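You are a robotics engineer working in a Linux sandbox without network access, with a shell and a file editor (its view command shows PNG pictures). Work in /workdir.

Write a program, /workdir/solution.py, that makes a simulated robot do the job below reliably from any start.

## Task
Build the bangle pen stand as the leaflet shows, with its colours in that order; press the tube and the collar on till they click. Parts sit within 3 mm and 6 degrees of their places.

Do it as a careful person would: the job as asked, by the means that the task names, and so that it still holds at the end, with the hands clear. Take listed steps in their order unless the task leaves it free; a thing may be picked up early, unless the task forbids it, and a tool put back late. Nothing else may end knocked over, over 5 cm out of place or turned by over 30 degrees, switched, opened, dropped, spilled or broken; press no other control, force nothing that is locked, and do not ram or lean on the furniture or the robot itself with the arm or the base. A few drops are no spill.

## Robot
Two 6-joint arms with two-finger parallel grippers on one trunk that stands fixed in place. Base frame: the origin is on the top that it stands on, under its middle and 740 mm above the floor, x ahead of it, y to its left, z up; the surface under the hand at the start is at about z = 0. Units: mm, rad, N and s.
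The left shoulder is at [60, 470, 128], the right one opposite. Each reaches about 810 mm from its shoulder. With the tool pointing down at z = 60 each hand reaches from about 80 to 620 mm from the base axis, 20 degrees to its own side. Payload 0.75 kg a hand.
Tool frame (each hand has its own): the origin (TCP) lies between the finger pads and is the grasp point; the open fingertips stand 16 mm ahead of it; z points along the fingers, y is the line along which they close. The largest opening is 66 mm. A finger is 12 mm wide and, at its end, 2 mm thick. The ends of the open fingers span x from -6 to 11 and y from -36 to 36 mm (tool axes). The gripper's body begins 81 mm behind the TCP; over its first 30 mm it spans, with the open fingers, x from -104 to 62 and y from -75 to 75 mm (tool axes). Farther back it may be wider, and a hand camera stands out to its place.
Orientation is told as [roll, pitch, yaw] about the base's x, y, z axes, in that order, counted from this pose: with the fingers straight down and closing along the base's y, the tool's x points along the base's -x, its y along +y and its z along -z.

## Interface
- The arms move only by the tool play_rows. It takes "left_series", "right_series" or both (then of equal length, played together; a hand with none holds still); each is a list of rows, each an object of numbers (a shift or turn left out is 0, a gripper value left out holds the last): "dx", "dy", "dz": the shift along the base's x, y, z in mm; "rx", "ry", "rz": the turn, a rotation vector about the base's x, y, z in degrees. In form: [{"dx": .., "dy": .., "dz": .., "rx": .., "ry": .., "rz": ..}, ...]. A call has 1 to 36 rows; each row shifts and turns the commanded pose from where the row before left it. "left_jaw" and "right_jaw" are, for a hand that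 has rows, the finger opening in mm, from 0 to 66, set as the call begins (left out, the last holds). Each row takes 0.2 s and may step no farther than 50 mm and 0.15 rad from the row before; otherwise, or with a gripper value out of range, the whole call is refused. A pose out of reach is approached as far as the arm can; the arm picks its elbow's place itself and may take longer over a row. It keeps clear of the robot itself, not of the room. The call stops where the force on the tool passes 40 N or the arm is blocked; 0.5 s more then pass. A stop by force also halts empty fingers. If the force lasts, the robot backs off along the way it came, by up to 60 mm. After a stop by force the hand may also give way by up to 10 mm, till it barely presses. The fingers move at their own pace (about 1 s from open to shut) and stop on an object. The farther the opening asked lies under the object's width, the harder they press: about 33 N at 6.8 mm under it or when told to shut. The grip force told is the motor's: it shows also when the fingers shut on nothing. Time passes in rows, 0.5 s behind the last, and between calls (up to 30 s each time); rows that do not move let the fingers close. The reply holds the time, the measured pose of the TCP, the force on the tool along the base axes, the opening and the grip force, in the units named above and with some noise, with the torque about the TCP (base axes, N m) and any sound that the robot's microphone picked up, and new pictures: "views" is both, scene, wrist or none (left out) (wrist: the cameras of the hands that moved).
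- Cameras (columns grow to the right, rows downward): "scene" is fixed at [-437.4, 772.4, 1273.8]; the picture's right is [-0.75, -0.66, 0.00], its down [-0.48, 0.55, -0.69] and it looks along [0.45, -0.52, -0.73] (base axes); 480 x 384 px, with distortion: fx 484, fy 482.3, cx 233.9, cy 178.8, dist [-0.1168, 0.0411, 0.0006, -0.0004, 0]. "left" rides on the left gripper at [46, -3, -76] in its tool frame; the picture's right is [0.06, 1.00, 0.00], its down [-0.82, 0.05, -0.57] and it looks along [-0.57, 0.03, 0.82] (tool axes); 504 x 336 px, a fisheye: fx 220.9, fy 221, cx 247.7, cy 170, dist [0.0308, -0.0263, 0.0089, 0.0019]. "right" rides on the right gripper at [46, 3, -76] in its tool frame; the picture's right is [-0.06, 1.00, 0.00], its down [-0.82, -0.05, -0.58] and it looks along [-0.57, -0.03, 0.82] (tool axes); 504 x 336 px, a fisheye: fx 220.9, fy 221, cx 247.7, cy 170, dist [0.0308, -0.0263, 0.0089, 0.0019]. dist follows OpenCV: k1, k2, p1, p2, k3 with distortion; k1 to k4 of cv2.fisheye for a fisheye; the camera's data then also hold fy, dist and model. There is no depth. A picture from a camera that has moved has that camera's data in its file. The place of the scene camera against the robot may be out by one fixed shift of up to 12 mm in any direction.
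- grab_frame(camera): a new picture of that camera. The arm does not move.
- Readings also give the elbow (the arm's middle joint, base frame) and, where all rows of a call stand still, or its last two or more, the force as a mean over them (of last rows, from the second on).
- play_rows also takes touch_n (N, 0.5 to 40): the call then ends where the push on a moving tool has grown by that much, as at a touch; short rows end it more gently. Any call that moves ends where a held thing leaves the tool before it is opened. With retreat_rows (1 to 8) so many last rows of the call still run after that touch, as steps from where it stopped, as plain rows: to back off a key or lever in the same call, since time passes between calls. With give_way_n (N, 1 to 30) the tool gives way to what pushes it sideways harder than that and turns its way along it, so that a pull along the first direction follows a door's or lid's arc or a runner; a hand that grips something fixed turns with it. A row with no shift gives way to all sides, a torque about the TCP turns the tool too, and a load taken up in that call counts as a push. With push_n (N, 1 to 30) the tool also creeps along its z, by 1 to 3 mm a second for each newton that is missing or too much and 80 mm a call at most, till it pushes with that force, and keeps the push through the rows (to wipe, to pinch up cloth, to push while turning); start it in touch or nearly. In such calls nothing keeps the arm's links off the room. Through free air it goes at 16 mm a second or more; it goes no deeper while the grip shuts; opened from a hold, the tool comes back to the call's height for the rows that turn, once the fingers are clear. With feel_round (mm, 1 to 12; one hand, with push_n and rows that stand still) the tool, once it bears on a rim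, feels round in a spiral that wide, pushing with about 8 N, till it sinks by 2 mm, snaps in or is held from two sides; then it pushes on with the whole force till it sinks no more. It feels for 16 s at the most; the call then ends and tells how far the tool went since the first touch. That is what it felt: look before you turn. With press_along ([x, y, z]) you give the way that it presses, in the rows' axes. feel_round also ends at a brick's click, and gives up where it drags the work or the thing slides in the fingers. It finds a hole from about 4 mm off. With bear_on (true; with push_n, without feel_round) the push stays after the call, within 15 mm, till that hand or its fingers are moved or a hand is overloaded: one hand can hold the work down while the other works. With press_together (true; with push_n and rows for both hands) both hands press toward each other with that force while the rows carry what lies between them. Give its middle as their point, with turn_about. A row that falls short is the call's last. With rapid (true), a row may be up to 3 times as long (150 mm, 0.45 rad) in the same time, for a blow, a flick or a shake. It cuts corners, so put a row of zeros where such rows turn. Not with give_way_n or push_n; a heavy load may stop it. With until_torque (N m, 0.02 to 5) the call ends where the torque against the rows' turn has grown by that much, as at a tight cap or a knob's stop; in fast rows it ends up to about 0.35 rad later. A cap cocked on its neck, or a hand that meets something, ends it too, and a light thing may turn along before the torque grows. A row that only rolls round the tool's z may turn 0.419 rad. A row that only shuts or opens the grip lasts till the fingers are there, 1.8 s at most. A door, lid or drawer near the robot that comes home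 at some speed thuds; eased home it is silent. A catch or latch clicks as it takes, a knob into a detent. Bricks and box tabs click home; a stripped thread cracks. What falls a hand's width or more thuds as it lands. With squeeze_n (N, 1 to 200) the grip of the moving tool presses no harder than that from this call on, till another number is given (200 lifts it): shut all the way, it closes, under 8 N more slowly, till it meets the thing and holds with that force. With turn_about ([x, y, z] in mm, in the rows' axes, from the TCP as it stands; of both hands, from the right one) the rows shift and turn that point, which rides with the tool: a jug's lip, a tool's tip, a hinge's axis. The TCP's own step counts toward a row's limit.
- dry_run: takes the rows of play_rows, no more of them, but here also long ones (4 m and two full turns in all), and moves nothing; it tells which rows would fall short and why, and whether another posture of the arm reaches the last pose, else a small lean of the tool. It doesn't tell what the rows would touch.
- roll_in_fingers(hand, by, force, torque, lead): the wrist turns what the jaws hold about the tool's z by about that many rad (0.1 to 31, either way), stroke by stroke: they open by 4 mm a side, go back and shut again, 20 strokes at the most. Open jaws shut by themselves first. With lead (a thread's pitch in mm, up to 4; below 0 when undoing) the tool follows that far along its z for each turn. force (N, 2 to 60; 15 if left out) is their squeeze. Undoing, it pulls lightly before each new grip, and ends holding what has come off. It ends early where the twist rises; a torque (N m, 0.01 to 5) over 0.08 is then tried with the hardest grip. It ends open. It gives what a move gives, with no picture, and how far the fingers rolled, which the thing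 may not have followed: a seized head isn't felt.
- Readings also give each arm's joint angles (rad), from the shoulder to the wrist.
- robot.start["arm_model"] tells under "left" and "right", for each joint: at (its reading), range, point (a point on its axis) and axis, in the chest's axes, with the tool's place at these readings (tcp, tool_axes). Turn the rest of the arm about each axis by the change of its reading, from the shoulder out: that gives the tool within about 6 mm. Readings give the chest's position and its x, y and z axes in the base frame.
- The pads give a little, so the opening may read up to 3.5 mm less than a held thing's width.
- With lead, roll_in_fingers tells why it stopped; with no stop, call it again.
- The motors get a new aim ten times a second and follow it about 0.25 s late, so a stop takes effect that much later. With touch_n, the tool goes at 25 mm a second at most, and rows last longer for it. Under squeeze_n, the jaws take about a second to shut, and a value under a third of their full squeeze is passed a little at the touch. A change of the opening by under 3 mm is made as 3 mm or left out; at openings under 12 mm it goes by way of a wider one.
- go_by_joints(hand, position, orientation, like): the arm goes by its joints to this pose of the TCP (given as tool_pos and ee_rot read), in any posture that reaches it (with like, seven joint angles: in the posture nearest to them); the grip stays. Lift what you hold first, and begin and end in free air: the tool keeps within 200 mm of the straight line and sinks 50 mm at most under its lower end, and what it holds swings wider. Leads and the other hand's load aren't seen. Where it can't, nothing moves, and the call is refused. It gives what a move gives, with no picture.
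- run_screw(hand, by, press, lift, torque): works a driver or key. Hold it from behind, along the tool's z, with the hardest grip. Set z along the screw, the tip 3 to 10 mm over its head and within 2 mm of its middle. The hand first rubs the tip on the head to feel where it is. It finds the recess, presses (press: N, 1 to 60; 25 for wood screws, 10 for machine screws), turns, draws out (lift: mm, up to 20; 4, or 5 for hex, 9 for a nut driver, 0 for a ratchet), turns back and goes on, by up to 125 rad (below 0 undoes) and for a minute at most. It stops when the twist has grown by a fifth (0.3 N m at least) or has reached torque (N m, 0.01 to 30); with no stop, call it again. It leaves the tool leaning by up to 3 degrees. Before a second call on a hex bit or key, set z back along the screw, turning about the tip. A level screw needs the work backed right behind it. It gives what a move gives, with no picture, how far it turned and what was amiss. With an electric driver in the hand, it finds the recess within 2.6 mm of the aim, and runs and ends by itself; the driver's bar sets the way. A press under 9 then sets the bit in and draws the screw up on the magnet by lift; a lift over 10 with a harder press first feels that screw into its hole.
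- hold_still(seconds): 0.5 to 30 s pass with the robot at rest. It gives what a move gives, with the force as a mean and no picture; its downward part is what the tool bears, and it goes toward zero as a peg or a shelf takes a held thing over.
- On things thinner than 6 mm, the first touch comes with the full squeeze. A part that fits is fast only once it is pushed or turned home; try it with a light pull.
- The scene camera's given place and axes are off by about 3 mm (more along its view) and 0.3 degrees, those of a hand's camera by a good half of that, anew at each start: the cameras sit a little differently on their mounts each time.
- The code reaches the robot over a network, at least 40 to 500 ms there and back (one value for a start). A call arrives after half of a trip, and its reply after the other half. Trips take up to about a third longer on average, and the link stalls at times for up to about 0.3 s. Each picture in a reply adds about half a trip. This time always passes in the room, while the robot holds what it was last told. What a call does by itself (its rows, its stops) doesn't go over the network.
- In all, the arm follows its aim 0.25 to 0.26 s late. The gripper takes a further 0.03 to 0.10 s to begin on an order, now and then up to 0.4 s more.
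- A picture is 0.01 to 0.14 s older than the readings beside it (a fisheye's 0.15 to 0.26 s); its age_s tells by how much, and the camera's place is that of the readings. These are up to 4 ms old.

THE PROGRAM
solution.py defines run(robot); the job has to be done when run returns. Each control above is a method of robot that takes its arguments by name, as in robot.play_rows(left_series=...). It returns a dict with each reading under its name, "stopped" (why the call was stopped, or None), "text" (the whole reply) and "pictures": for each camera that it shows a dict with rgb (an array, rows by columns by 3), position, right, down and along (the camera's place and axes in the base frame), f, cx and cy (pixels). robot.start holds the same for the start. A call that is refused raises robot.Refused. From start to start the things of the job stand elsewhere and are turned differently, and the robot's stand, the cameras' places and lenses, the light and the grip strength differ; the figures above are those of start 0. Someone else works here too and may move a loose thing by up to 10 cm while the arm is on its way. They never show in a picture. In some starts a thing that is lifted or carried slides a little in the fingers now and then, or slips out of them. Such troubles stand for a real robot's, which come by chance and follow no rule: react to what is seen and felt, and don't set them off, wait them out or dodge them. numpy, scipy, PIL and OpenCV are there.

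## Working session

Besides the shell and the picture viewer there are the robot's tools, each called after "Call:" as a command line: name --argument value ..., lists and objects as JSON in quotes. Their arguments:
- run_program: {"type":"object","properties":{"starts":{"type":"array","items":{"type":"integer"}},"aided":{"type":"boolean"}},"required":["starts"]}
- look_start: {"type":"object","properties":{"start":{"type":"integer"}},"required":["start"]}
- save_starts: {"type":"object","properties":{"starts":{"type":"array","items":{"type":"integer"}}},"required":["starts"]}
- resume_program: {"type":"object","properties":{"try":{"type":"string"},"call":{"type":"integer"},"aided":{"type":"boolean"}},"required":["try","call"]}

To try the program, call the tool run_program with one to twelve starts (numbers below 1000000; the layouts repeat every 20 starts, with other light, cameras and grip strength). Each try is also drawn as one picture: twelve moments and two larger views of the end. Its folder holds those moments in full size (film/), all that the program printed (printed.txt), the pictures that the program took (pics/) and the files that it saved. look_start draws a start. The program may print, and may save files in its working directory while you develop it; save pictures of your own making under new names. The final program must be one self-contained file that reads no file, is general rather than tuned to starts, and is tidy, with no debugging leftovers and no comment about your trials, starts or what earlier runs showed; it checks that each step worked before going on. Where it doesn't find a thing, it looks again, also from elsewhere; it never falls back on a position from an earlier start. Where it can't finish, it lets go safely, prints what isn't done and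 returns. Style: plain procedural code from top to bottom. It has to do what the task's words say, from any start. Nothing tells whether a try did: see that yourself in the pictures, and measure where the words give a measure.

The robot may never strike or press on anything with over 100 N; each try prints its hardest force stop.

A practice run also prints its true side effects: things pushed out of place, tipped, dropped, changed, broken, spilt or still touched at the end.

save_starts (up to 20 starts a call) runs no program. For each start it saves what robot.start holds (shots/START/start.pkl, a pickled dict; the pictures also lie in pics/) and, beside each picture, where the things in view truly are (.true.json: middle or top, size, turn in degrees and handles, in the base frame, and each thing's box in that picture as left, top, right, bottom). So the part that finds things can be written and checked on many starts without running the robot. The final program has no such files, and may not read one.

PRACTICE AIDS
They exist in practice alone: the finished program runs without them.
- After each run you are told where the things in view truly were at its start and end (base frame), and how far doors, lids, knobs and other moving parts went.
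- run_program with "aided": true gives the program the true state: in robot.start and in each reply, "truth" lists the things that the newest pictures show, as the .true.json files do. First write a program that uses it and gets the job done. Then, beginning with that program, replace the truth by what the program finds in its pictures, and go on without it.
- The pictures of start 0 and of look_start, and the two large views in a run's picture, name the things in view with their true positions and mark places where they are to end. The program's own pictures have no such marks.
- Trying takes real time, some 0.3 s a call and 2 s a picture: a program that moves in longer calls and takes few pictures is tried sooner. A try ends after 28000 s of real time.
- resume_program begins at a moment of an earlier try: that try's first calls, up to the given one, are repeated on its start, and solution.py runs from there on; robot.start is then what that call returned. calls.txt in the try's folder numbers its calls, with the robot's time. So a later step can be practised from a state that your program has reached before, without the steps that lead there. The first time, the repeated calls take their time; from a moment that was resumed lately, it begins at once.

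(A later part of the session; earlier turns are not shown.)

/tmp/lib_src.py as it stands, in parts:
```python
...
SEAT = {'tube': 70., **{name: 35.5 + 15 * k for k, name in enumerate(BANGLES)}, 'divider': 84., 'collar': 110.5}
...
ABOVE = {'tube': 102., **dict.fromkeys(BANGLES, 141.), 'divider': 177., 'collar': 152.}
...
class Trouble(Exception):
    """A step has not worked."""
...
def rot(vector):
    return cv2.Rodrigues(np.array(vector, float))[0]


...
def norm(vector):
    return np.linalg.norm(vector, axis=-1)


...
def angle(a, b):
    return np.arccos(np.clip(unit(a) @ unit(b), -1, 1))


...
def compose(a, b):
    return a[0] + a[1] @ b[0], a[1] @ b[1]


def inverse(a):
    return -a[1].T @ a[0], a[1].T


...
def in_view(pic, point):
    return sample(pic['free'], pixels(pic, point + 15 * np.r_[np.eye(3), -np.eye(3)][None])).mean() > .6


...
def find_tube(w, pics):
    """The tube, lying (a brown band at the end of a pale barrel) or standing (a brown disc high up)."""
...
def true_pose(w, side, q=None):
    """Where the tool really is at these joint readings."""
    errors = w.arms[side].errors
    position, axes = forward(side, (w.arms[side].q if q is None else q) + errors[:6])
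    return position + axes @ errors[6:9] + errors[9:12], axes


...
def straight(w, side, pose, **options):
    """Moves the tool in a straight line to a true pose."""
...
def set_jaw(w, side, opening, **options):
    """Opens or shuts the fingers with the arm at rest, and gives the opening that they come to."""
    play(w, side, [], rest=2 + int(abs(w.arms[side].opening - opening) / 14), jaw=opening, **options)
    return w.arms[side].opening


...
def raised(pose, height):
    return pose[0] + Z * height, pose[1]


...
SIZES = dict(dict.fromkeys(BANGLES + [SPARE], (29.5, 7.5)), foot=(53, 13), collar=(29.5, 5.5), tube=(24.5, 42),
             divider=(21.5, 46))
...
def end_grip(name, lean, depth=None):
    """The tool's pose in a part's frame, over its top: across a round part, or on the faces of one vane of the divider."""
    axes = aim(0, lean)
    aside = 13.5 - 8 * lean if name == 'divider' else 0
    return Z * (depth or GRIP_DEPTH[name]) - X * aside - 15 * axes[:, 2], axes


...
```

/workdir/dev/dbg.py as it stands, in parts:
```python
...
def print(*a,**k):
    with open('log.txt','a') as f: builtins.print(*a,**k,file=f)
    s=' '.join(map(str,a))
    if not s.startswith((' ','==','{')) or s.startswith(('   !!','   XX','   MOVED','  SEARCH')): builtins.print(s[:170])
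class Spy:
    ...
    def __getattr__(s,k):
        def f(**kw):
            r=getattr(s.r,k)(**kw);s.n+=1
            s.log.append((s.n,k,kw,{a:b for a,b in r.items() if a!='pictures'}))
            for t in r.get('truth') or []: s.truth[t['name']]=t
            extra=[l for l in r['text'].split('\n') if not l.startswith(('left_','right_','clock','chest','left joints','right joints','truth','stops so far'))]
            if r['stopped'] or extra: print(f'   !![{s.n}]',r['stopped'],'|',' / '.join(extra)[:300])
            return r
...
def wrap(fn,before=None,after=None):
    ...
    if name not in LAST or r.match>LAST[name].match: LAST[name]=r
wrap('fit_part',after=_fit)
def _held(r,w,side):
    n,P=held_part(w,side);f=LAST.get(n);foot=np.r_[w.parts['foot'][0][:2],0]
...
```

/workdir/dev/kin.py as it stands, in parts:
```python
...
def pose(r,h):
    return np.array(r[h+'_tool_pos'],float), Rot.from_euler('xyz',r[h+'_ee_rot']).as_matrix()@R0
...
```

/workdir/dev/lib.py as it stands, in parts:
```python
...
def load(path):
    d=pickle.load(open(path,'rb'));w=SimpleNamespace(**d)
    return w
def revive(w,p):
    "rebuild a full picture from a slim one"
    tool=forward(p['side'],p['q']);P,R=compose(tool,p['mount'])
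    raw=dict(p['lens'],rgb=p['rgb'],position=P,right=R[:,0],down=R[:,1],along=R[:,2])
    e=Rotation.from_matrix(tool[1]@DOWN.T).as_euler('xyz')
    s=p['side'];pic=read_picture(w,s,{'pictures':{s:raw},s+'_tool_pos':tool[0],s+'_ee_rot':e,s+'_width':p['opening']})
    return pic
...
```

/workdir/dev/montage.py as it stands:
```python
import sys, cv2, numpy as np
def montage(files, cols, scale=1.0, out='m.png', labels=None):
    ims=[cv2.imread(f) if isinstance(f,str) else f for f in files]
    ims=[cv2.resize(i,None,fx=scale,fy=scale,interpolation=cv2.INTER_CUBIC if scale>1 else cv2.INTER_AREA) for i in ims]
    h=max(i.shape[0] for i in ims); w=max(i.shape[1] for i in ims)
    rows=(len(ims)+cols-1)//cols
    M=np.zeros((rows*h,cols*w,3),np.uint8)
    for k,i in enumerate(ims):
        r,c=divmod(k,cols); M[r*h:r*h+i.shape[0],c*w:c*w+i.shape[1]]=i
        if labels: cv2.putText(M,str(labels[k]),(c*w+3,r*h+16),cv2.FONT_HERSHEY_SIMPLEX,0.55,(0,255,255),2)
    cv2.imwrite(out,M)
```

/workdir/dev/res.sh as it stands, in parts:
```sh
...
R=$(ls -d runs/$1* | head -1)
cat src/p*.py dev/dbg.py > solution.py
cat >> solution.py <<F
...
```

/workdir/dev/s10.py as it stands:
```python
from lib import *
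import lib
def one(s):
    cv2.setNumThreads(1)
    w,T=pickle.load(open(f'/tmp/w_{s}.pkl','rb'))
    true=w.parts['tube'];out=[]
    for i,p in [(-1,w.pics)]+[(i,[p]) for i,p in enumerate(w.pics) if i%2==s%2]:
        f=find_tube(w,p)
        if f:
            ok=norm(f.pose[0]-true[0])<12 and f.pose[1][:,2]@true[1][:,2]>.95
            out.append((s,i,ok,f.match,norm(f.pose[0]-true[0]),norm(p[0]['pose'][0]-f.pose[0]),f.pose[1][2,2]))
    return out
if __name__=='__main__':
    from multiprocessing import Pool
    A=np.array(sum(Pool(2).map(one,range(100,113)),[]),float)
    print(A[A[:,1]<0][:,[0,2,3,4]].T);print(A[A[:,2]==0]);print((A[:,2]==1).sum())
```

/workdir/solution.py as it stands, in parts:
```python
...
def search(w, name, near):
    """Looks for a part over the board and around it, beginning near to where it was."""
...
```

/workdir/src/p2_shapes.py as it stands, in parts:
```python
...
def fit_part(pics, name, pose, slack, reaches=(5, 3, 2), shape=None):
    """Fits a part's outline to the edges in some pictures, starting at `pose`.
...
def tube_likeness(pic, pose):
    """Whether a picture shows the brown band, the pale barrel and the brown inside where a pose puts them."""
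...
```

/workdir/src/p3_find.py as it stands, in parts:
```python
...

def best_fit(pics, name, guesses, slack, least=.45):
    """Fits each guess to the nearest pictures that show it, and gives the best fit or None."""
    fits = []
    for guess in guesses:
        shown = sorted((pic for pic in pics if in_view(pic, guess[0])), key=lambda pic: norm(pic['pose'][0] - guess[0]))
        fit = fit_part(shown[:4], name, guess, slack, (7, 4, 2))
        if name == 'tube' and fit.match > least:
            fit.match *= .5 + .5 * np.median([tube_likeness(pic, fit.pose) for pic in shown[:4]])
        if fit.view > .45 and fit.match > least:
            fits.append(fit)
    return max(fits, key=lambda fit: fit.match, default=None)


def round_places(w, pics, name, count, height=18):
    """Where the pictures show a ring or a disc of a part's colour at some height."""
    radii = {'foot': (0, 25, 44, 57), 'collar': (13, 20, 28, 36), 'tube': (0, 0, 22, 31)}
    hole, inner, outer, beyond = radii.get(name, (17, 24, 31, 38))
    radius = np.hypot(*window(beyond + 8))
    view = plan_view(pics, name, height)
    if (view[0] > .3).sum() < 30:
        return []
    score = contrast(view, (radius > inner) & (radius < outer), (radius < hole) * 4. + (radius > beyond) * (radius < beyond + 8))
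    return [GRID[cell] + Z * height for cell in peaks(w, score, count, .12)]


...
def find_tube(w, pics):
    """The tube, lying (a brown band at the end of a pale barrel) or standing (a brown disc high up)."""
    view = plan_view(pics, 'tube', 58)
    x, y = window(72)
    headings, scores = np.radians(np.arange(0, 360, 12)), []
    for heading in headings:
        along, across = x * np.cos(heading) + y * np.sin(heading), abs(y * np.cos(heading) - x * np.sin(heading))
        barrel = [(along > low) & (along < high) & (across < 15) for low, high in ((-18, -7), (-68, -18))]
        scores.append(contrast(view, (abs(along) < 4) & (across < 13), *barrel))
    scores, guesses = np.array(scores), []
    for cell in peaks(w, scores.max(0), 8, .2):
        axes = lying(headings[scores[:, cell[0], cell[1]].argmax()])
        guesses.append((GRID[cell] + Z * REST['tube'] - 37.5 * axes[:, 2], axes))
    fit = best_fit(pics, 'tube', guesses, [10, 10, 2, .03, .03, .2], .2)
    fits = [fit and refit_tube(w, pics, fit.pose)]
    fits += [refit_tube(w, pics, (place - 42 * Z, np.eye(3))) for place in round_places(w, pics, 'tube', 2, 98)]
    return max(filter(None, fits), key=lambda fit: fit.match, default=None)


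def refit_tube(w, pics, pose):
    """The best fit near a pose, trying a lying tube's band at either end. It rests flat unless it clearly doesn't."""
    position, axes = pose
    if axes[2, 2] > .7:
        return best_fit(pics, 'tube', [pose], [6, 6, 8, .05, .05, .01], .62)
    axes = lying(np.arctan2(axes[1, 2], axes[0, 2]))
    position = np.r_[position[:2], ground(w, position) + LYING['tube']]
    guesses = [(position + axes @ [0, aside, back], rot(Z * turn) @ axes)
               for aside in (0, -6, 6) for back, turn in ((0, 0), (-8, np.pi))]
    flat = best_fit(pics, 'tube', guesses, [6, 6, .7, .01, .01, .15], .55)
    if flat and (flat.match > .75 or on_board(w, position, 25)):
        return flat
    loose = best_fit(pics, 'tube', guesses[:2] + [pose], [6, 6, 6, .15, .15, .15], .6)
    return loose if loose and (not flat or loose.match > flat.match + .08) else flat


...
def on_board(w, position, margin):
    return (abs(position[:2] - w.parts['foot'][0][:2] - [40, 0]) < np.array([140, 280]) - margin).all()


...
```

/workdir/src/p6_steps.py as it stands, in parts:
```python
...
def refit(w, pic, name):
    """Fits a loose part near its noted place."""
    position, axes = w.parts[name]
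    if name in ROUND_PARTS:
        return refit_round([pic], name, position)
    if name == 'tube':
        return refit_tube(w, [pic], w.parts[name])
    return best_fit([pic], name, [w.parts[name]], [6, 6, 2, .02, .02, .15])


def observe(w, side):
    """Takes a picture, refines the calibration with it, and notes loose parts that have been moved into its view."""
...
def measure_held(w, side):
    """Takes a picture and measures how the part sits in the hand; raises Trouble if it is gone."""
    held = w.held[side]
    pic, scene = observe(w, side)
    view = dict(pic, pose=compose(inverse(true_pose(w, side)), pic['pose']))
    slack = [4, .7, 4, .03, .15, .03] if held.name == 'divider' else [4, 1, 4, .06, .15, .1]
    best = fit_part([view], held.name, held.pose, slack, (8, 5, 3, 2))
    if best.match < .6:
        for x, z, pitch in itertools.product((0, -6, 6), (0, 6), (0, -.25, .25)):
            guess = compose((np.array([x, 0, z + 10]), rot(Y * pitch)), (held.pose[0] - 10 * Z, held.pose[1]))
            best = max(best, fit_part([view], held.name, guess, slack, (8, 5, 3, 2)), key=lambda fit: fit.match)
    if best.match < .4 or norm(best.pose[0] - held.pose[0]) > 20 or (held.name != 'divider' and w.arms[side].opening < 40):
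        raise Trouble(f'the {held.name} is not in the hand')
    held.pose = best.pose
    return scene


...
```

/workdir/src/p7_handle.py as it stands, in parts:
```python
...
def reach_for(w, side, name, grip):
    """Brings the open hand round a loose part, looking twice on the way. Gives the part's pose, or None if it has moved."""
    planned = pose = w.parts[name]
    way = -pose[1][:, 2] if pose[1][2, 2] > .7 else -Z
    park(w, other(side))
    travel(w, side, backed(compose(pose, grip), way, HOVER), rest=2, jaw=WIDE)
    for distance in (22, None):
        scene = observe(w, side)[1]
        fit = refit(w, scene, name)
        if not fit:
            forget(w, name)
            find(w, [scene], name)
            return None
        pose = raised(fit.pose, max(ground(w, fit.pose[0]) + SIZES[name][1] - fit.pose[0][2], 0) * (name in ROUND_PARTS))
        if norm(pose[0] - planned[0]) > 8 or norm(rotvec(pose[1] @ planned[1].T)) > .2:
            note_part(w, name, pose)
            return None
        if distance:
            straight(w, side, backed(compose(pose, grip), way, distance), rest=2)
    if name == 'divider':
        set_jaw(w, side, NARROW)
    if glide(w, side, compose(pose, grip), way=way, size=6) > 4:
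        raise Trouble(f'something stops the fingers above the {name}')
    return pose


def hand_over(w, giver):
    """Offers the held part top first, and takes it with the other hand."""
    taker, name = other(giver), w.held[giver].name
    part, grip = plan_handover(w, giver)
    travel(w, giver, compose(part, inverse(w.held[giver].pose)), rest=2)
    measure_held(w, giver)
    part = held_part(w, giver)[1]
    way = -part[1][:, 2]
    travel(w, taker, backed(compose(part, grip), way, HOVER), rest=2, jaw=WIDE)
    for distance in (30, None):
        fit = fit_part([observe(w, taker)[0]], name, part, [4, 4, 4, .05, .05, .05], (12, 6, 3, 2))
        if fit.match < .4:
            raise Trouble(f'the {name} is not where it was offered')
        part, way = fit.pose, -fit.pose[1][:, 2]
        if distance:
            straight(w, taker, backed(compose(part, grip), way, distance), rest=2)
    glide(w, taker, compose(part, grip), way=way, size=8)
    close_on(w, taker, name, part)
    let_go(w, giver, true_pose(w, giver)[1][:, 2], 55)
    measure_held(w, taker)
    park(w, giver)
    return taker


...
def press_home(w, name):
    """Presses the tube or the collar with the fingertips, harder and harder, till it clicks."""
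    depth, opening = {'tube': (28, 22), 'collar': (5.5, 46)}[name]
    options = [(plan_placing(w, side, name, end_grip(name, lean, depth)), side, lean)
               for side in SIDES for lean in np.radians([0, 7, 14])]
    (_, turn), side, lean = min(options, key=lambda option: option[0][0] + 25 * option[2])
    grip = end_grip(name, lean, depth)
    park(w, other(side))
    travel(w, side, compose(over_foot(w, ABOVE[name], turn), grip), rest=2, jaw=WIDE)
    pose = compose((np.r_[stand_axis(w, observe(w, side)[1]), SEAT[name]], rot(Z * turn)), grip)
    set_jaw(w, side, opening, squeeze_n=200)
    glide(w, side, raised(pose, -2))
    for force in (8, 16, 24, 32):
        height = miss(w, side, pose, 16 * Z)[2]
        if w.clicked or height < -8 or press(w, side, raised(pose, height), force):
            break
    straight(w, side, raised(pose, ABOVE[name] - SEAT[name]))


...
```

View /workdir/m.png

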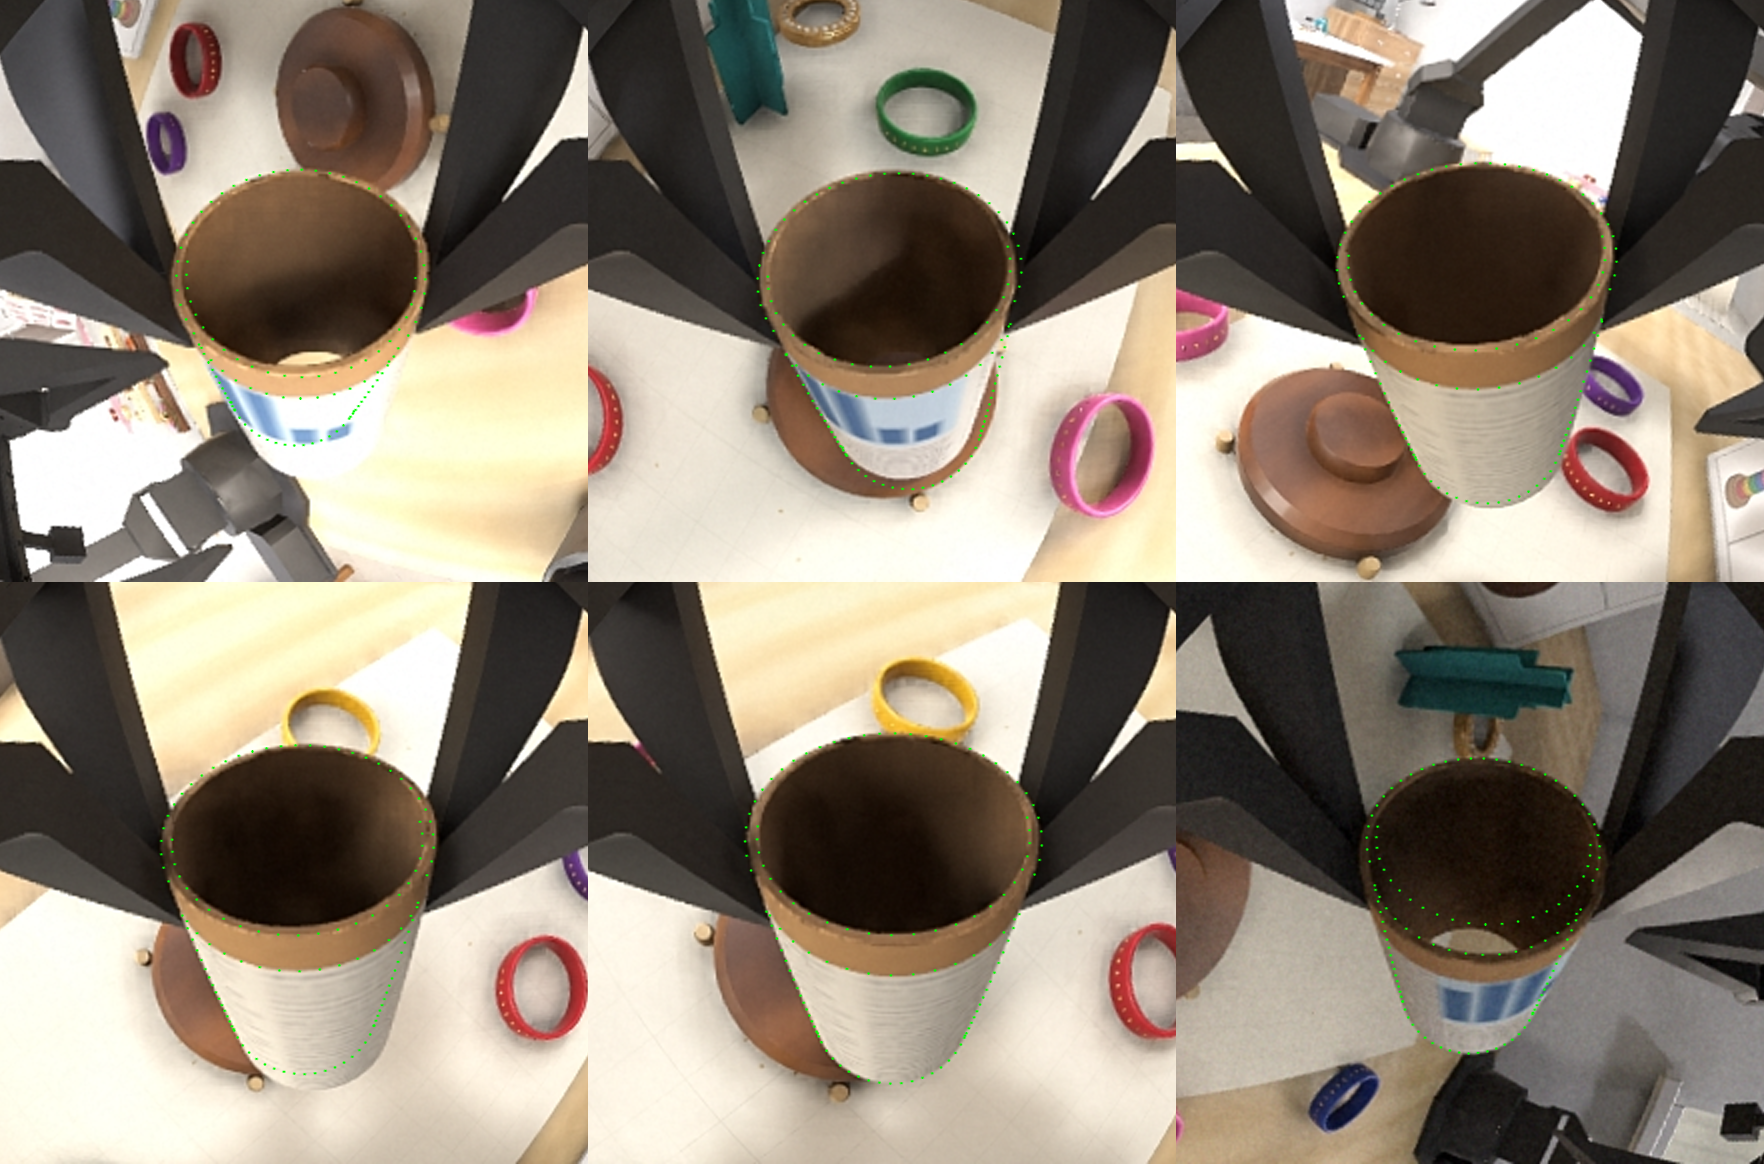

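```bash
cd /workdir && cat > dev/h2.py <<'E'
from lib import *
cv2.setNumThreads(1)
run=glob.glob(f'/workdir/runs/020*')[0]
w=load(run+'/log.pkl');np.set_printoptions(precision=1)
V=[]
for n in w.notes:
    if n[3]!='tube' or n[4][1][2,2]>-.7: continue
    p=revive(w,w.pics[n[2]]);tool=true_pose(w,p['side'],p['q'])
    V.append((n,tool,dict(p,pose=compose(inverse(tool),p['pose']))))
def thorough(pics,name,pose,slack,reaches,mode,good=.82,tries=50,seed=0):
    random=np.random.default_rng(seed)
    best=fit_part(pics,name,pose,slack,reaches)
    for k in range(tries):
        if best.match>good: break
        start,scale=((pose,1.),(best.pose,.5),(best.pose,.15))[k%3] if mode==0 else ((pose,1.),(best.pose,.3))[k%2] if mode==1 else (best.pose,(0,.8,.3)[k%3])
        step=random.normal(size=6)*slack*scale
        R=rot(step[3:]);c=start[0]+start[1][:,2]*30
        best=max(best,fit_part(pics,name,(c+R@(start[0]-c)+step[:3],R@start[1]),slack,reaches),key=lambda f:f.match)
    return best,k
for reaches in [(8,5,3,2),(16,10,6,3,2),(12,12,6,6,3,2)]:
  for mode in (0,2):
    t0=time.time();K=[];M=[];E=[]
    for n,tool,view in V:
        f,k=thorough([view],'tube',inverse(end_grip('tube',.12)),np.array([4,1,4,.06,.15,.1]),reaches,mode)
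        K.append(k);M.append(int(f.match*100));E.append(round(np.degrees(angle(compose(tool,f.pose)[1][:,2],Z))-n[6][1]))
    print(reaches,mode,'t%.1f'%(time.time()-t0),K,'\n    ',M,'\n    ',E)
E
cd dev && python3 h2.py
```

```text
(8, 5, 3, 2) 0 t4.2 [49, 0, 0, 0, 0, 0, 8, 20, 8, 8, 8, 8, 8, 49, 8, 14, 8, 9, 2, 1, 2, 5, 2] 
     [59, 96, 98, 100, 99, 96, 85, 91, 92, 91, 91, 90, 84, 45, 93, 88, 88, 91, 84, 90, 89, 89, 93] 
     [-5, -1, 0, -1, 0, 0, 0, 0, 1, 0, 0, 0, 0, -17, 0, 0, 0, 0, 0, 0, -1, 0, 0]
(8, 5, 3, 2) 2 t3.7 [49, 0, 0, 0, 0, 0, 7, 23, 6, 23, 23, 7, 23, 4, 24, 6, 6, 16, 1, 5, 2, 3, 1] 
     [59, 96, 98, 100, 99, 96, 86, 90, 89, 82, 91, 89, 86, 91, 92, 85, 86, 88, 90, 93, 89, 90, 90] 
     [-1, -1, 0, -1, 0, 0, 0, 0, 1, 0, 0, 0, 0, 0, 0, 0, 0, 0, 0, 0, -1, 0, 0]
(16, 10, 6, 3, 2) 0 t3.2 [49, 1, 0, 0, 0, 0, 8, 3, 8, 23, 29, 9, 3, 3, 3, 0, 8, 0, 0, 0, 0, 0, 0] 
     [60, 96, 96, 97, 98, 96, 85, 91, 92, 91, 90, 90, 91, 92, 87, 88, 90, 91, 91, 92, 93, 89, 84] 
     [-1, -1, 0, -1, 0, 0, 0, 0, 1, 0, 0, 0, 0, 1, 0, 0, 0, 0, 0, 0, -1, 0, 0]
(16, 10, 6, 3, 2) 2 t3.6 [49, 12, 0, 0, 0, 0, 2, 1, 8, 25, 49, 6, 1, 8, 1, 0, 1, 0, 0, 0, 0, 0, 0] 
     [72, 90, 96, 97, 98, 96, 86, 88, 88, 88, 43, 87, 92, 95, 89, 88, 90, 91, 91, 92, 93, 89, 84] 
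     [0, -1, 0, -1, 0, 0, 0, 0, 1, 0, -18, 0, 0, 1, 0, 0, 0, 0, 0, 0, -1, 0, 0]
(12, 12, 6, 6, 3, 2) 0 t5.3 [49, 31, 0, 0, 0, 0, 3, 6, 3, 5, 49, 6, 5, 29, 2, 2, 5, 3, 0, 0, 0, 0, 0] 
     [72, 94, 98, 98, 98, 95, 84, 90, 90, 88, 50, 89, 90, 93, 91, 88, 90, 93, 91, 92, 93, 85, 93] 
     [-1, -1, 0, -1, 0, 0, 0, 0, 1, 0, -4, 0, 0, 1, 0, 1, 0, 0, 0, 0, -1, 0, 0]
(12, 12, 6, 6, 3, 2) 2 t4.5 [49, 49, 0, 0, 0, 0, 1, 3, 1, 4, 17, 3, 1, 38, 1, 1, 1, 1, 0, 0, 0, 0, 0] 
     [53, 65, 98, 98, 98, 95, 83, 91, 88, 89, 87, 84, 91, 93, 90, 91, 87, 88, 91, 92, 93, 85, 93] 
     [-1, 2, 0, -1, 0, 0, 0, 0, 1, 0, -1, 0, 0, 1, 0, 0, 0, 0, 0, 0, -1, 0, 0]
```

```bash
cd /workdir && cat > dev/s13.py <<'E'
from lib import *
import lib
run=glob.glob(f'/workdir/runs/{sys.argv[1]}*')[0]
L=load(run+'/log.pkl');w=load(run+'/ck_tube.pkl');w.pics=pics=[revive(w,p) for p in L.pics[:16]]
bf=best_fit
def spy(pics,name,guesses,slack,least=.45):
    for g in guesses:
        shown = sorted((pic for pic in pics if in_view(pic, g[0])), key=lambda pic: norm(pic['pose'][0] - g[0]))
        f=fit_part(shown[:4], name, g, slack, (7, 4, 2));print('  ',g[0],g[1][:,2],'->',f.pose[0],f.pose[1][:,2],'%.2f %.2f'%(f.match,f.view),np.array([tube_likeness(p,f.pose) for p in shown[:4]]))
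    print();return bf(pics,name,guesses,slack,least)
lib.best_fit=spy;find_tube(w,w.pics);lib.best_fit=bf
E
cd dev && python3 s13.py 020 | cut -c1-170
```

```text
   [461.25  25.02  36.5 ] [-0.5   0.87  0.  ] -> [462.64  22.67  39.81] [-0.49  0.87 -0.06] 0.30 0.85 [1.   0.16 0.62 0.5 ]
   [135.  427.5  36.5] [1. 0. 0.] -> [135.77 427.22  35.22] [0.99 0.1  0.05] 0.23 0.60 [0.5  0.45 0.  ]
   [422.5 217.5  36.5] [1. 0. 0.] -> [419.25 218.21  37.  ] [ 1.   -0.04 -0.06] 0.18 0.85 [0. 0. 0. 0.]
   [135.  405.   36.5] [1. 0. 0.] -> [134.83 408.54  33.26] [ 1.   -0.02 -0.07] 0.25 0.57 [0.5 0.  0. ]
   [517.5 172.5  36.5] [-1.  0.  0.] -> [521.84 170.51  35.34] [-1.    0.04 -0.03] 0.18 0.95 [1.   1.   0.83 0.79]
   [422.5 240.   36.5] [1. 0. 0.] -> [424.08 238.27  31.03] [ 1.    0.02 -0.04] 0.22 0.82 [0.   0.   0.77 0.  ]
   [ 132.5 -427.5   36.5] [1. 0. 0.] -> [ 131.41 -423.02   33.58] [ 1.   -0.04 -0.09] 0.25 0.66 [0.5  0.75 0.5 ]
   [520.  195.   36.5] [-1.  0.  0.] -> [525.7  197.15  38.4 ] [-1.   -0.05 -0.02] 0.22 0.95 [1.   0.94 0.67 0.82]

   [462.64  22.67  36.5 ] [-0.49  0.87  0.  ] -> [466.86  20.77  37.39] [-0.48  0.88 -0.02] 0.37 0.86 [1.   0.56 0.9  0.5 ]
   [466.56  15.7   36.5 ] [ 0.49 -0.87  0.  ] -> [470.78  19.97  35.  ] [ 0.51 -0.86 -0.01] 0.33 0.90 [0.98 1.   0.7  1.  ]
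   [467.87  25.61  36.5 ] [-0.49  0.87  0.  ] -> [471.85  22.99  37.8 ] [-0.55  0.83 -0.02] 0.33 0.85 [1.   0.84 0.51 0.5 ]
   [471.79  18.63  36.5 ] [ 0.49 -0.87  0.  ] -> [474.09  22.93  36.15] [ 0.6  -0.8  -0.02] 0.42 0.90 [1.   1.   0.89 1.  ]
   [457.41  19.73  36.5 ] [-0.49  0.87  0.  ] -> [462.82  18.97  35.2 ] [-0.44  0.9  -0.03] 0.31 0.86 [1.   0.05 1.   0.5 ]
   [461.32  12.76  36.5 ] [ 0.49 -0.87  0.  ] -> [462.47  15.85  36.34] [ 0.51 -0.86 -0.  ] 0.28 0.90 [0.9  1.   0.46 0.08]

   [462.64  22.67  36.5 ] [-0.49  0.87  0.  ] -> [466.15  20.68  38.58] [-0.47  0.88 -0.05] 0.35 0.85 [1.   0.51 1.   0.5 ]
   [466.56  15.7   36.5 ] [ 0.49 -0.87  0.  ] -> [471.6   19.69  34.34] [ 0.54 -0.84 -0.01] 0.29 0.90 [0.95 1.   0.95 1.  ]
   [462.64  22.67  39.81] [-0.49  0.87 -0.06] -> [468.02  21.91  39.85] [-0.5   0.86 -0.06] 0.33 0.85 [1.   0.76 1.   0.5 ]

   [162.5 337.5  56. ] [0. 0. 1.] -> [162.92 338.13  50.92] [-0.01 -0.    1.  ] 0.12 0.79 [0. 0. 0. 0.]

   [442.5 152.5  56. ] [0. 0. 1.] -> [442.48 150.54  55.84] [0.07 0.07 1.  ] 0.22 0.89 [0.   0.59 0.46 0.  ]
```

```bash
cd /workdir && python3 - <<'E'
def sub(f,a,b,n=1):
    s=open(f).read();assert s.count(a)>=1,(f,a);open(f,'w').write(s.replace(a,b,n))
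def cut(f,a,b,new):
    s=open(f).read();i=s.index(a);j=s.index(b,i) if b else len(s);open(f,'w').write(s[:i]+new+s[j:])
f='src/p3_find.py'
cut(f,'def best_fit(','def round_places(','''def rated_fit(pics, name, guess, slack, reaches):
    """Fits a guess to the nearest pictures that show it. The match counts only as far as the rest agrees."""
    if len(pics) > 1:
        pics = sorted((pic for pic in pics if in_view(pic, guess[0])), key=lambda pic: norm(pic['pose'][0] - guess[0]))[:4]
    fit = fit_part(pics, name, guess, slack, reaches)
    fit.match *= fit.view > (.3 if name == 'divider' else .45)
    if name == 'tube' and fit.match:
        fit.match *= .5 + .5 * np.median([tube_likeness(pic, fit.pose) for pic in pics])
    return fit


def best_fit(pics, name, guesses, slack, least=.45, tries=0, good=.8):
    """The best fit from some guesses, or None. Till one is good, it makes so many tries from poses around them."""
    best = max((rated_fit(pics, name, guess, slack, (7, 4, 2)) for guess in guesses), key=lambda fit: fit.match, default=None)
    random = np.random.default_rng(0)
    for k in range(tries):
        if not best or best.match > good:
            break
        (position, axes), scale = ((guesses[k // 3 % len(guesses)], 1), (best.pose, .5), (best.pose, .15))[k % 3]
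        step = random.normal(size=6) * slack * scale
        top = .7 * SIZES[name][1] * axes[:, 2]
        fit = rated_fit(pics, name, (position + step[:3] + top - rot(step[3:]) @ top, rot(step[3:]) @ axes), slack, (14, 8, 4, 2))
        if fit.match > best.match + .03:
            best = fit
    return best if best and best.match > least else None


''')
sub(f,"flat = best_fit(pics, 'tube', guesses, [6, 6, .7, .01, .01, .15], .55)","flat = best_fit(pics, 'tube', guesses, [6, 6, .7, .01, .01, .15], .55, 36, .75)")
sub(f,"loose = best_fit(pics, 'tube', guesses[:2] + [pose], [6, 6, 6, .15, .15, .15], .6)","loose = best_fit(pics, 'tube', [pose] + guesses[:2], [6, 6, 6, .15, .15, .15], .6, 36)")
sub(f,"    if flat and (flat.match > .75 or on_board(w, position, 25)):","    if flat and flat.match > .78:")
sub(f,"return best_fit(pics, 'tube', [pose], [6, 6, 8, .05, .05, .01], .62)","return best_fit(pics, 'tube', [pose], [6, 6, 8, .05, .05, .01], .65, 12)")
f='src/p6_steps.py'
cut(f,"    best = fit_part([view], held.name","    held.pose = best.pose","""    gripped = held.name == 'divider' or w.arms[side].opening > 40
    best = gripped and best_fit([view], held.name, [held.pose], slack, .45, 120, .8 if held.name in ('tube', 'divider') else .6)
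    if not best or norm(best.pose[0] - held.pose[0]) > 25:
        raise Trouble(f'the {held.name} is not in the hand')
""")
f='src/p7_handle.py'
cut(f,"        fit = fit_part([observe(w, taker)[0]]","        if distance:\n            straight(w, taker","""        fit = best_fit([observe(w, taker)[0]], name, [part], [3, 3, 3, .02, .02, .02], .6, 45)
        if fit and norm(fit.pose[0] - part[0]) < 10 and angle(fit.pose[1][:, 2], -way) < .1:
            part, way = fit.pose, -fit.pose[1][:, 2]
""")
sub(f,"""    straight(w, side, raised(pose, ABOVE[name] - SEAT[name]))
""","""    if name == 'tube':
        set_jaw(w, side, 6)
    straight(w, side, raised(pose, 45))
""")
f='dev/dbg.py'
sub(f,"wrap('fit_part',after=_fit)","wrap('fit_part',after=_fit)\nwrap('hand_over',lambda w,s:print('  handover',s))")
sub(f,"    if not s.startswith((' ','==','{')) or s.startswith(('   !!','   XX','   MOVED','  SEARCH')): builtins.print(s[:170])","    if not s.startswith((' ','==','{')) or s.startswith(('   MOVED','  SEARCH f')): builtins.print(s[:110])")
sub(f,"print(f'   !![{s.n}]',r['stopped'],'|',' / '.join(extra)[:300])","print(f'   !![{s.n}]',' / '.join(extra)[:300])")
E
cat > dev/s14.py <<'E'
from lib import *
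for r in sys.argv[1:]:
    run=glob.glob(f'/workdir/runs/{r}*')[0]
    L=load(run+'/log.pkl');w=load(run+'/ck_tube.pkl');w.pics=pics=[revive(w,p) for p in L.pics[:16]]
    t0=time.time();f=find_tube(w,pics);print(r,f and (f.pose[0],f.pose[1][:,2],f.match),time.time()-t0)
E
cd dev && python3 s14.py 020 019_start106 019_start101 && time python3 s10.py
```

```text
020 (array([476.02,  25.85,  38.07]), array([ 0.69, -0.72,  0.01]), np.float64(0.817514875587117)) 5.607513904571533
019_start106 (array([477.25,  25.96,  37.74]), array([ 0.7 , -0.71,  0.01]), np.float64(0.8050733913128904)) 2.9992198944091797
019_start101 (array([352.97, 107.16,  37.08]), array([-0.93, -0.38,  0.  ]), np.float64(0.904370560371816)) 2.812150001525879
[[100.   101.   102.   103.   104.   105.   106.   107.   108.   109.   110.   111.   112.  ]
 [  1.     1.     1.     1.     1.     1.     1.     1.     1.     1.     1.     1.     1.  ]
 [  0.81   0.89   0.83   0.8    0.81   0.82   0.79   0.85   0.75   0.76   0.87   0.81   0.88]
 [  0.4    0.08   0.14   0.3    0.2    0.38   0.15   0.26   0.2    0.05   0.04   0.11   0.06]]
[[101.     1.     0.     0.67 217.12 272.63   0.88]
 [104.     0.     0.     0.58  75.58 322.63  -0.01]
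 [108.     8.     0.     0.63 130.16 223.31  -0.38]]
46
real	2m55.008s
user	5m26.455s
sys	0m1.225s
```

```bash
cd /workdir && python3 - <<'E'
def sub(f,a,b,n=1):
    s=open(f).read();assert s.count(a)>=1,(f,a);open(f,'w').write(s.replace(a,b,n))
f='src/p3_find.py'
sub(f,"    return max(filter(None, fits), key=lambda fit: fit.match, default=None)","    return max((fit for fit in fits if fit and fit.match > .68), key=lambda fit: fit.match, default=None)")
E
cat > dev/sm.py <<'E'
import sys,glob,re
for run in sorted(glob.glob(f'/workdir/runs/{sys.argv[1]}*')):
    L=open(run+'/log.txt').read().split('\n');print('##',run.split('/')[-1],[l for l in L if l.startswith('END')])
    out=[]
    for l in L:
        m=re.search(r'checkpoint (\w+) call (\d+)',l)
        if m and '_' not in m[1]: out.append(f'\n  {m[1][:3]}@{m[2]}')
        m=re.search(r'reach (\w)\w+ \w+ lean (\d+)',l)
        if m: out.append(m[1]+m[2])
        m=re.search(r' held .*? m([\d.]+) ',l)
        if m: out.append(m[1][1:] if m[1][0]=='0' else '1')
        m=re.search(r'inplace \w+ (\w)\w+ (.*)',l)
        if m: out.append('IN:'+m[1]+' '+re.sub(r'\.0\b|, \[[^\]]*\]\)|\(|,','',m[2]))
        m=re.search(r'press (\d+) ',l)
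        if m and 'tcp' in l: out.append('P'+m[1])
        if 'heard' in l: out.append(l.split('heard:')[1].strip().upper())
        elif '!![' in l: out.append('!!'+l[5:70])
        if 'XX' in l or 'MOVED' in l or 'SEARCH f' in l: out.append('{'+l.strip()[:110]+'}')
    s=' '.join(out)
    print(s if len(sys.argv)>2 else '\n'.join(l[:400] for l in s.split('\n') if re.search(r'\{|!!|IN:F|THUD',l) or l.count(' .')>(9 if 'tub' in l else 5)))
E
cat src/p*.py dev/dbg.py > solution.py && python3 -c "import solution"
```

```text
(no output)
```

Call:
run_program --starts '[101,102,103,106]' --aided true

```text
start 101: the program ran to its end; ended at 580 s after 237 calls; force stops 0; side effects: none; picture: runs/021_start101/film.png
truly, at the start (base frame, mm): red silk bangle middle [203.0, 260.0, 20.0], turned -90.0 degrees; yellow silk bangle middle [71.0, -105.0, 8.0], turned -178.0 degrees; green silk bangle middle [307.0, -31.0, 20.0], turned -178.0 degrees; blue silk bangle middle [93.0, 134.0, 16.0], turned 162.0 degrees; pink silk bangle middle [99.0, -222.0, 16.0], turned -87.0 degrees; card divider middle [245.0, 156.0, 58.0], turned -101.0 degrees; card tube middle [356.0, 111.0, 37.0], turned 91.0 degrees; pearl collar middle [345.0, -175.0, 18.0], turned -105.0 degrees; purple silk bangle middle [313.0, 240.0, 20.0], turned -90.0 degrees; pen stand leaflet middle [529.0, 29.0, 133.0], turned -92.0 degrees; cream work board middle [243.0, 40.0, 10.0], turned -90.0 degrees; round foot middle [203.0, 40.0, 25.0], turned -90.0 degrees
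truly, at the end (base frame, mm): red silk bangle middle [203.0, 260.0, 20.0], turned -90.0 degrees; yellow silk bangle middle [71.0, -105.0, 8.0], turned -178.0 degrees; green silk bangle middle [307.0, -31.0, 20.0], turned -178.0 degrees; blue silk bangle middle [93.0, 134.0, 16.0], turned 161.0 degrees; pink silk bangle middle [99.0, -222.0, 16.0], turned -87.0 degrees; card divider middle [245.0, 156.0, 58.0], turned -101.0 degrees; card tube middle [203.0, 40.0, 71.0], turned 158.0 degrees; pearl collar middle [345.0, -175.0, 18.0], turned -105.0 degrees; purple silk bangle middle [313.0, 240.0, 20.0], turned -90.0 degrees; round foot middle [203.0, 40.0, 25.0], turned -90.0 degrees; cream work board middle [243.0, 40.0, 10.0], turned -90.0 degrees; pen stand leaflet middle [529.0, 29.0, 133.0], turned -92.0 degrees; bangle rest middle [158.0, 720.0, 8.0], turned -90.0 degrees
NOT IN PLACE tube 64
  SEARCH found 67 [195.9  34.1  65.3] ax[-0.4 -0.3 57.3] ([203.0, 40.0, 71.0], 0, 161.0, [29.0, 113.0])
NOT IN PLACE tube 94
  SEARCH found 97 [198.2  31.8  63.2] ax[ 2.8  4.3 57.1] ([203.0, 39.0, 71.0], 0, 162.0, [29.0, 113.0])
   MOVED tube [198.2  31.8  63.2] [198.5  35.9  71. ] ([203.0, 39.0, 71.0], 0, 162.0, [29.0, 113.0])
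NOT IN PLACE tube 130
  SEARCH found 138 [199.5  36.8  69. ] ax[-0.1  0.1 57.3] ([203.0, 40.0, 71.0], 0, 161.0, [29.0, 113.0])
NOT IN PLACE tube 172
  SEARCH found 175 [200.   34.9  63.1] ax[ 0.7 -0.7 57.3] ([203.0, 39.0, 71.0], 0, 161.0, [29.0, 113.0])
NOT IN PLACE tube 202
  SEARCH found 210 [201.2  36.6  66.7] ax[ 0.3  0.1 57.3] ([203.0, 39.0, 71.0], 0, 159.0, [29.0, 113.0])
NOT IN PLACE tube 236
Stopped: the tube is not in its place. Not done: tube, red, yellow, green, blue, pink, divider, collar.
END calls 237 t 580.1 built 1

start 102: the program ran to its end; ended at 1053 s after 475 calls; force stops 0; side effects: none; picture: runs/021_start102/film.png
truly, at the start (base frame, mm): red silk bangle middle [303.0, 260.0, 20.0], turned -90.0 degrees; yellow silk bangle middle [174.0, -63.0, 8.0], turned -102.0 degrees; green silk bangle middle [333.0, -53.0, 20.0], turned -89.0 degrees; blue silk bangle middle [184.0, 223.0, 15.0], turned -54.0 degrees; pink silk bangle middle [223.0, -250.0, 15.0], turned -45.0 degrees; card divider middle [408.0, 10.0, 58.0], turned -97.0 degrees; card tube middle [460.0, 120.0, 37.0], turned -162.0 degrees; pearl collar middle [330.0, -155.0, 18.0], turned 13.0 degrees; purple silk bangle middle [413.0, 240.0, 20.0], turned -90.0 degrees; round foot middle [303.0, 40.0, 25.0], turned -90.0 degrees; cream work board middle [343.0, 40.0, 10.0], turned -90.0 degrees; pen stand leaflet middle [614.0, 4.0, 133.0], turned -89.0 degrees
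truly, at the end (base frame, mm): red silk bangle middle [303.0, 37.0, 36.0], turned -110.0 degrees; yellow silk bangle middle [304.0, 39.0, 51.0], turned -138.0 degrees; green silk bangle middle [302.0, 39.0, 66.0], turned -87.0 degrees; blue silk bangle middle [303.0, 39.0, 81.0], turned -33.0 degrees; pink silk bangle middle [302.0, 39.0, 96.0], turned 116.0 degrees; card divider middle [304.0, 39.0, 84.0], turned -91.0 degrees; card tube middle [303.0, 38.0, 70.0], turned -179.0 degrees; pearl collar middle [330.0, -155.0, 18.0], turned 13.0 degrees; purple silk bangle middle [413.0, 240.0, 20.0], turned -90.0 degrees; round foot middle [303.0, 38.0, 25.0], turned -89.0 degrees; cream work board middle [343.0, 40.0, 10.0], turned -90.0 degrees; thin bangle middle [258.0, 720.0, 18.0], turned -90.0 degrees; bangle rest middle [258.0, 720.0, 8.0], turned -90.0 degrees
  SEARCH found 23 [428.3 160.5  35.5] ax[-28.7  49.6   0.1] ([430.0, 161.0, 37.0], 90, 30.0, [5.0, 68.0])
NOT IN PLACE divider 295
  SEARCH found 301 [301.4  24.6  58.2] ax[ 0.   0.2 57.3] ([304.0, 39.0, 84.0], 0, -91.0, [38.0, 130.0])
divider: there is no room to take the divider
NOT IN PLACE divider 303
divider: the divider is not to be seen
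NOT IN PLACE divider 383
  SEARCH found 387 [301.4  25.8  58.2] ax[ 1.1 -0.1 57.3] ([304.0, 39.0, 84.0], 0, -91.0, [38.0, 130.0])
divider: there is no room to take the divider
NOT IN PLACE divider 389
divider: the divider is not to be seen
NOT IN PLACE divider 468
  SEARCH found 472 [299.6  30.   58.2] ax[ 1.   0.3 57.3] ([304.0, 39.0, 84.0], 0, -91.0, [38.0, 130.0])
divider: there is no room to take the divider
NOT IN PLACE divider 474
Stopped: the divider is not in its place. Not done: divider, collar.
END calls 475 t 1053.0 built 7

start 103: the program ran to its end; ended at 1474 s after 558 calls; force stops 0; side effects: none; picture: runs/021_start103/film.png
truly, at the start (base frame, mm): red silk bangle middle [303.0, 160.0, 20.0], turned -90.0 degrees; yellow silk bangle middle [170.0, -228.0, 8.0], turned 139.0 degrees; green silk bangle middle [353.0, -205.0, 20.0], turned -90.0 degrees; blue silk bangle middle [218.0, 84.0, 20.0], turned 16.0 degrees; pink silk bangle middle [175.0, -28.0, 14.0], turned -40.0 degrees; card divider middle [444.0, -39.0, 58.0], turned -100.0 degrees; card tube middle [373.0, 37.0, 37.0], turned 170.0 degrees; pearl collar middle [463.0, -237.0, 18.0], turned 116.0 degrees; round foot middle [303.0, -60.0, 25.0], turned -90.0 degrees; purple silk bangle middle [413.0, 140.0, 20.0], turned -90.0 degrees; cream work board middle [343.0, -60.0, 10.0], turned -90.0 degrees; pen stand leaflet middle [620.0, -163.0, 133.0], turned -92.0 degrees
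truly, at the end (base frame, mm): red silk bangle middle [303.0, -61.0, 36.0], turned -99.0 degrees; yellow silk bangle middle [303.0, -61.0, 51.0], turned 166.0 degrees; green silk bangle middle [304.0, -60.0, 66.0], turned -69.0 degrees; blue silk bangle middle [218.0, 84.0, 20.0], turned 16.0 degrees; pink silk bangle middle [175.0, -28.0, 14.0], turned -40.0 degrees; card divider middle [444.0, -39.0, 58.0], turned -100.0 degrees; card tube middle [303.0, -61.0, 70.0], turned 66.0 degrees; pearl collar middle [463.0, -237.0, 18.0], turned 116.0 degrees; purple silk bangle middle [413.0, 140.0, 20.0], turned -90.0 degrees; thin bangle middle [258.0, 620.0, 18.0], turned -90.0 degrees; thin bangle middle [356.0, 620.0, 18.0], turned -90.0 degrees; bangle rest middle [258.0, 620.0, 8.0], turned -90.0 degrees; round foot middle [303.0, -61.0, 25.0], turned -89.0 degrees; thin bangle middle [160.0, 620.0, 18.0], turned -90.0 degrees; cream work board middle [343.0, -60.0, 10.0], turned -90.0 degrees; pen stand leaflet middle [620.0, -163.0, 133.0], turned -92.0 degrees
NOT IN PLACE tube 62
  SEARCH found 69 [309.1 -64.   67. ] ax[-0.  -0.1 57.3] ([303.0, -60.0, 71.0], 0, 65.0, [29.0, 113.0])
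NOT IN PLACE green 217
green: the green is not to be seen
NOT IN PLACE green 285
green: the green is not to be seen
NOT IN PLACE green 353
green: the green is not to be seen
NOT IN PLACE green 421
green: the green is not to be seen
NOT IN PLACE green 489
green: the green is not to be seen
NOT IN PLACE green 557
Stopped: the green is not in its place. Not done: green, blue, pink, divider, collar.
END calls 558 t 1473.9 built 4

start 106: the program ran to its end; ended at 675 s after 328 calls; force stops 0; side effects: none; picture: runs/021_start106/film.png
truly, at the start (base frame, mm): red silk bangle middle [423.0, 139.0, 20.0], turned 129.0 degrees; yellow silk bangle middle [231.0, 161.0, 20.0], turned -13.0 degrees; green silk bangle middle [353.0, -105.0, 20.0], turned -90.0 degrees; blue silk bangle middle [173.0, -151.0, 13.0], turned -25.0 degrees; pink silk bangle middle [194.0, 26.0, 17.0], turned -38.0 degrees; card divider middle [447.0, -68.0, 58.0], turned 87.0 degrees; card tube middle [468.0, 30.0, 37.0], turned 150.0 degrees; pearl collar middle [461.0, -154.0, 18.0], turned 104.0 degrees; round foot middle [303.0, 40.0, 25.0], turned -90.0 degrees; purple silk bangle middle [413.0, 240.0, 20.0], turned -90.0 degrees; cream work board middle [343.0, 40.0, 10.0], turned -90.0 degrees; pen stand leaflet middle [630.0, 42.0, 133.0], turned -89.0 degrees
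truly, at the end (base frame, mm): red silk bangle middle [305.0, 42.0, 36.0], turned 109.0 degrees; yellow silk bangle middle [304.0, 42.0, 51.0], turned -33.0 degrees; green silk bangle middle [304.0, 42.0, 66.0], turned -81.0 degrees; blue silk bangle middle [305.0, 41.0, 81.0], turned -57.0 degrees; pink silk bangle middle [305.0, 41.0, 96.0], turned 33.0 degrees; card divider middle [304.0, 43.0, 84.0], turned 91.0 degrees; card tube middle [304.0, 41.0, 70.0], turned -92.0 degrees; pearl collar middle [461.0, -154.0, 18.0], turned 104.0 degrees; purple silk bangle middle [413.0, 240.0, 20.0], turned -90.0 degrees; round foot middle [304.0, 41.0, 25.0], turned -91.0 degrees; cream work board middle [343.0, 40.0, 10.0], turned -90.0 degrees; thin bangle middle [258.0, 720.0, 18.0], turned -90.0 degrees; bangle rest middle [258.0, 720.0, 8.0], turned -90.0 degrees; thin bangle middle [160.0, 720.0, 18.0], turned -90.0 degrees
NOT IN PLACE divider 290
  SEARCH found 305 [310.   22.5  58.2] ax[ 0.9 -0.5 57.3] ([304.0, 43.0, 84.0], 0, 91.0, [38.0, 130.0])
divider: there is no room to take the divider
NOT IN PLACE divider 307
  SEARCH found 309 [323.8  36.8  57.7] ax[ 0.9  0.6 57.3] ([304.0, 43.0, 84.0], 0, 91.0, [38.0, 130.0])
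divider: there is no room to take the divider
NOT IN PLACE divider 311
  SEARCH found 315 [308.6  22.6  58.1] ax[ 0.7  0.2 57.3] ([304.0, 43.0, 84.0], 0, 91.0, [38.0, 130.0])
divider: there is no room to take the divider
NOT IN PLACE divider 317
  SEARCH found 321 [307.2  23.5  58.2] ax[ 0.8  0.3 57.3] ([304.0, 43.0, 84.0], 0, 91.0, [38.0, 130.0])
divider: there is no room to take the divider
NOT IN PLACE divider 323
  SEARCH found 325 [320.3  44.4  58. ] ax[ 0.9  1.2 57.3] ([304.0, 43.0, 84.0], 0, 91.0, [38.0, 130.0])
divider: there is no room to take the divider
NOT IN PLACE divider 327
Stopped: the divider is not in its place. Not done: divider, collar.
END calls 328 t 675.1 built 7
```

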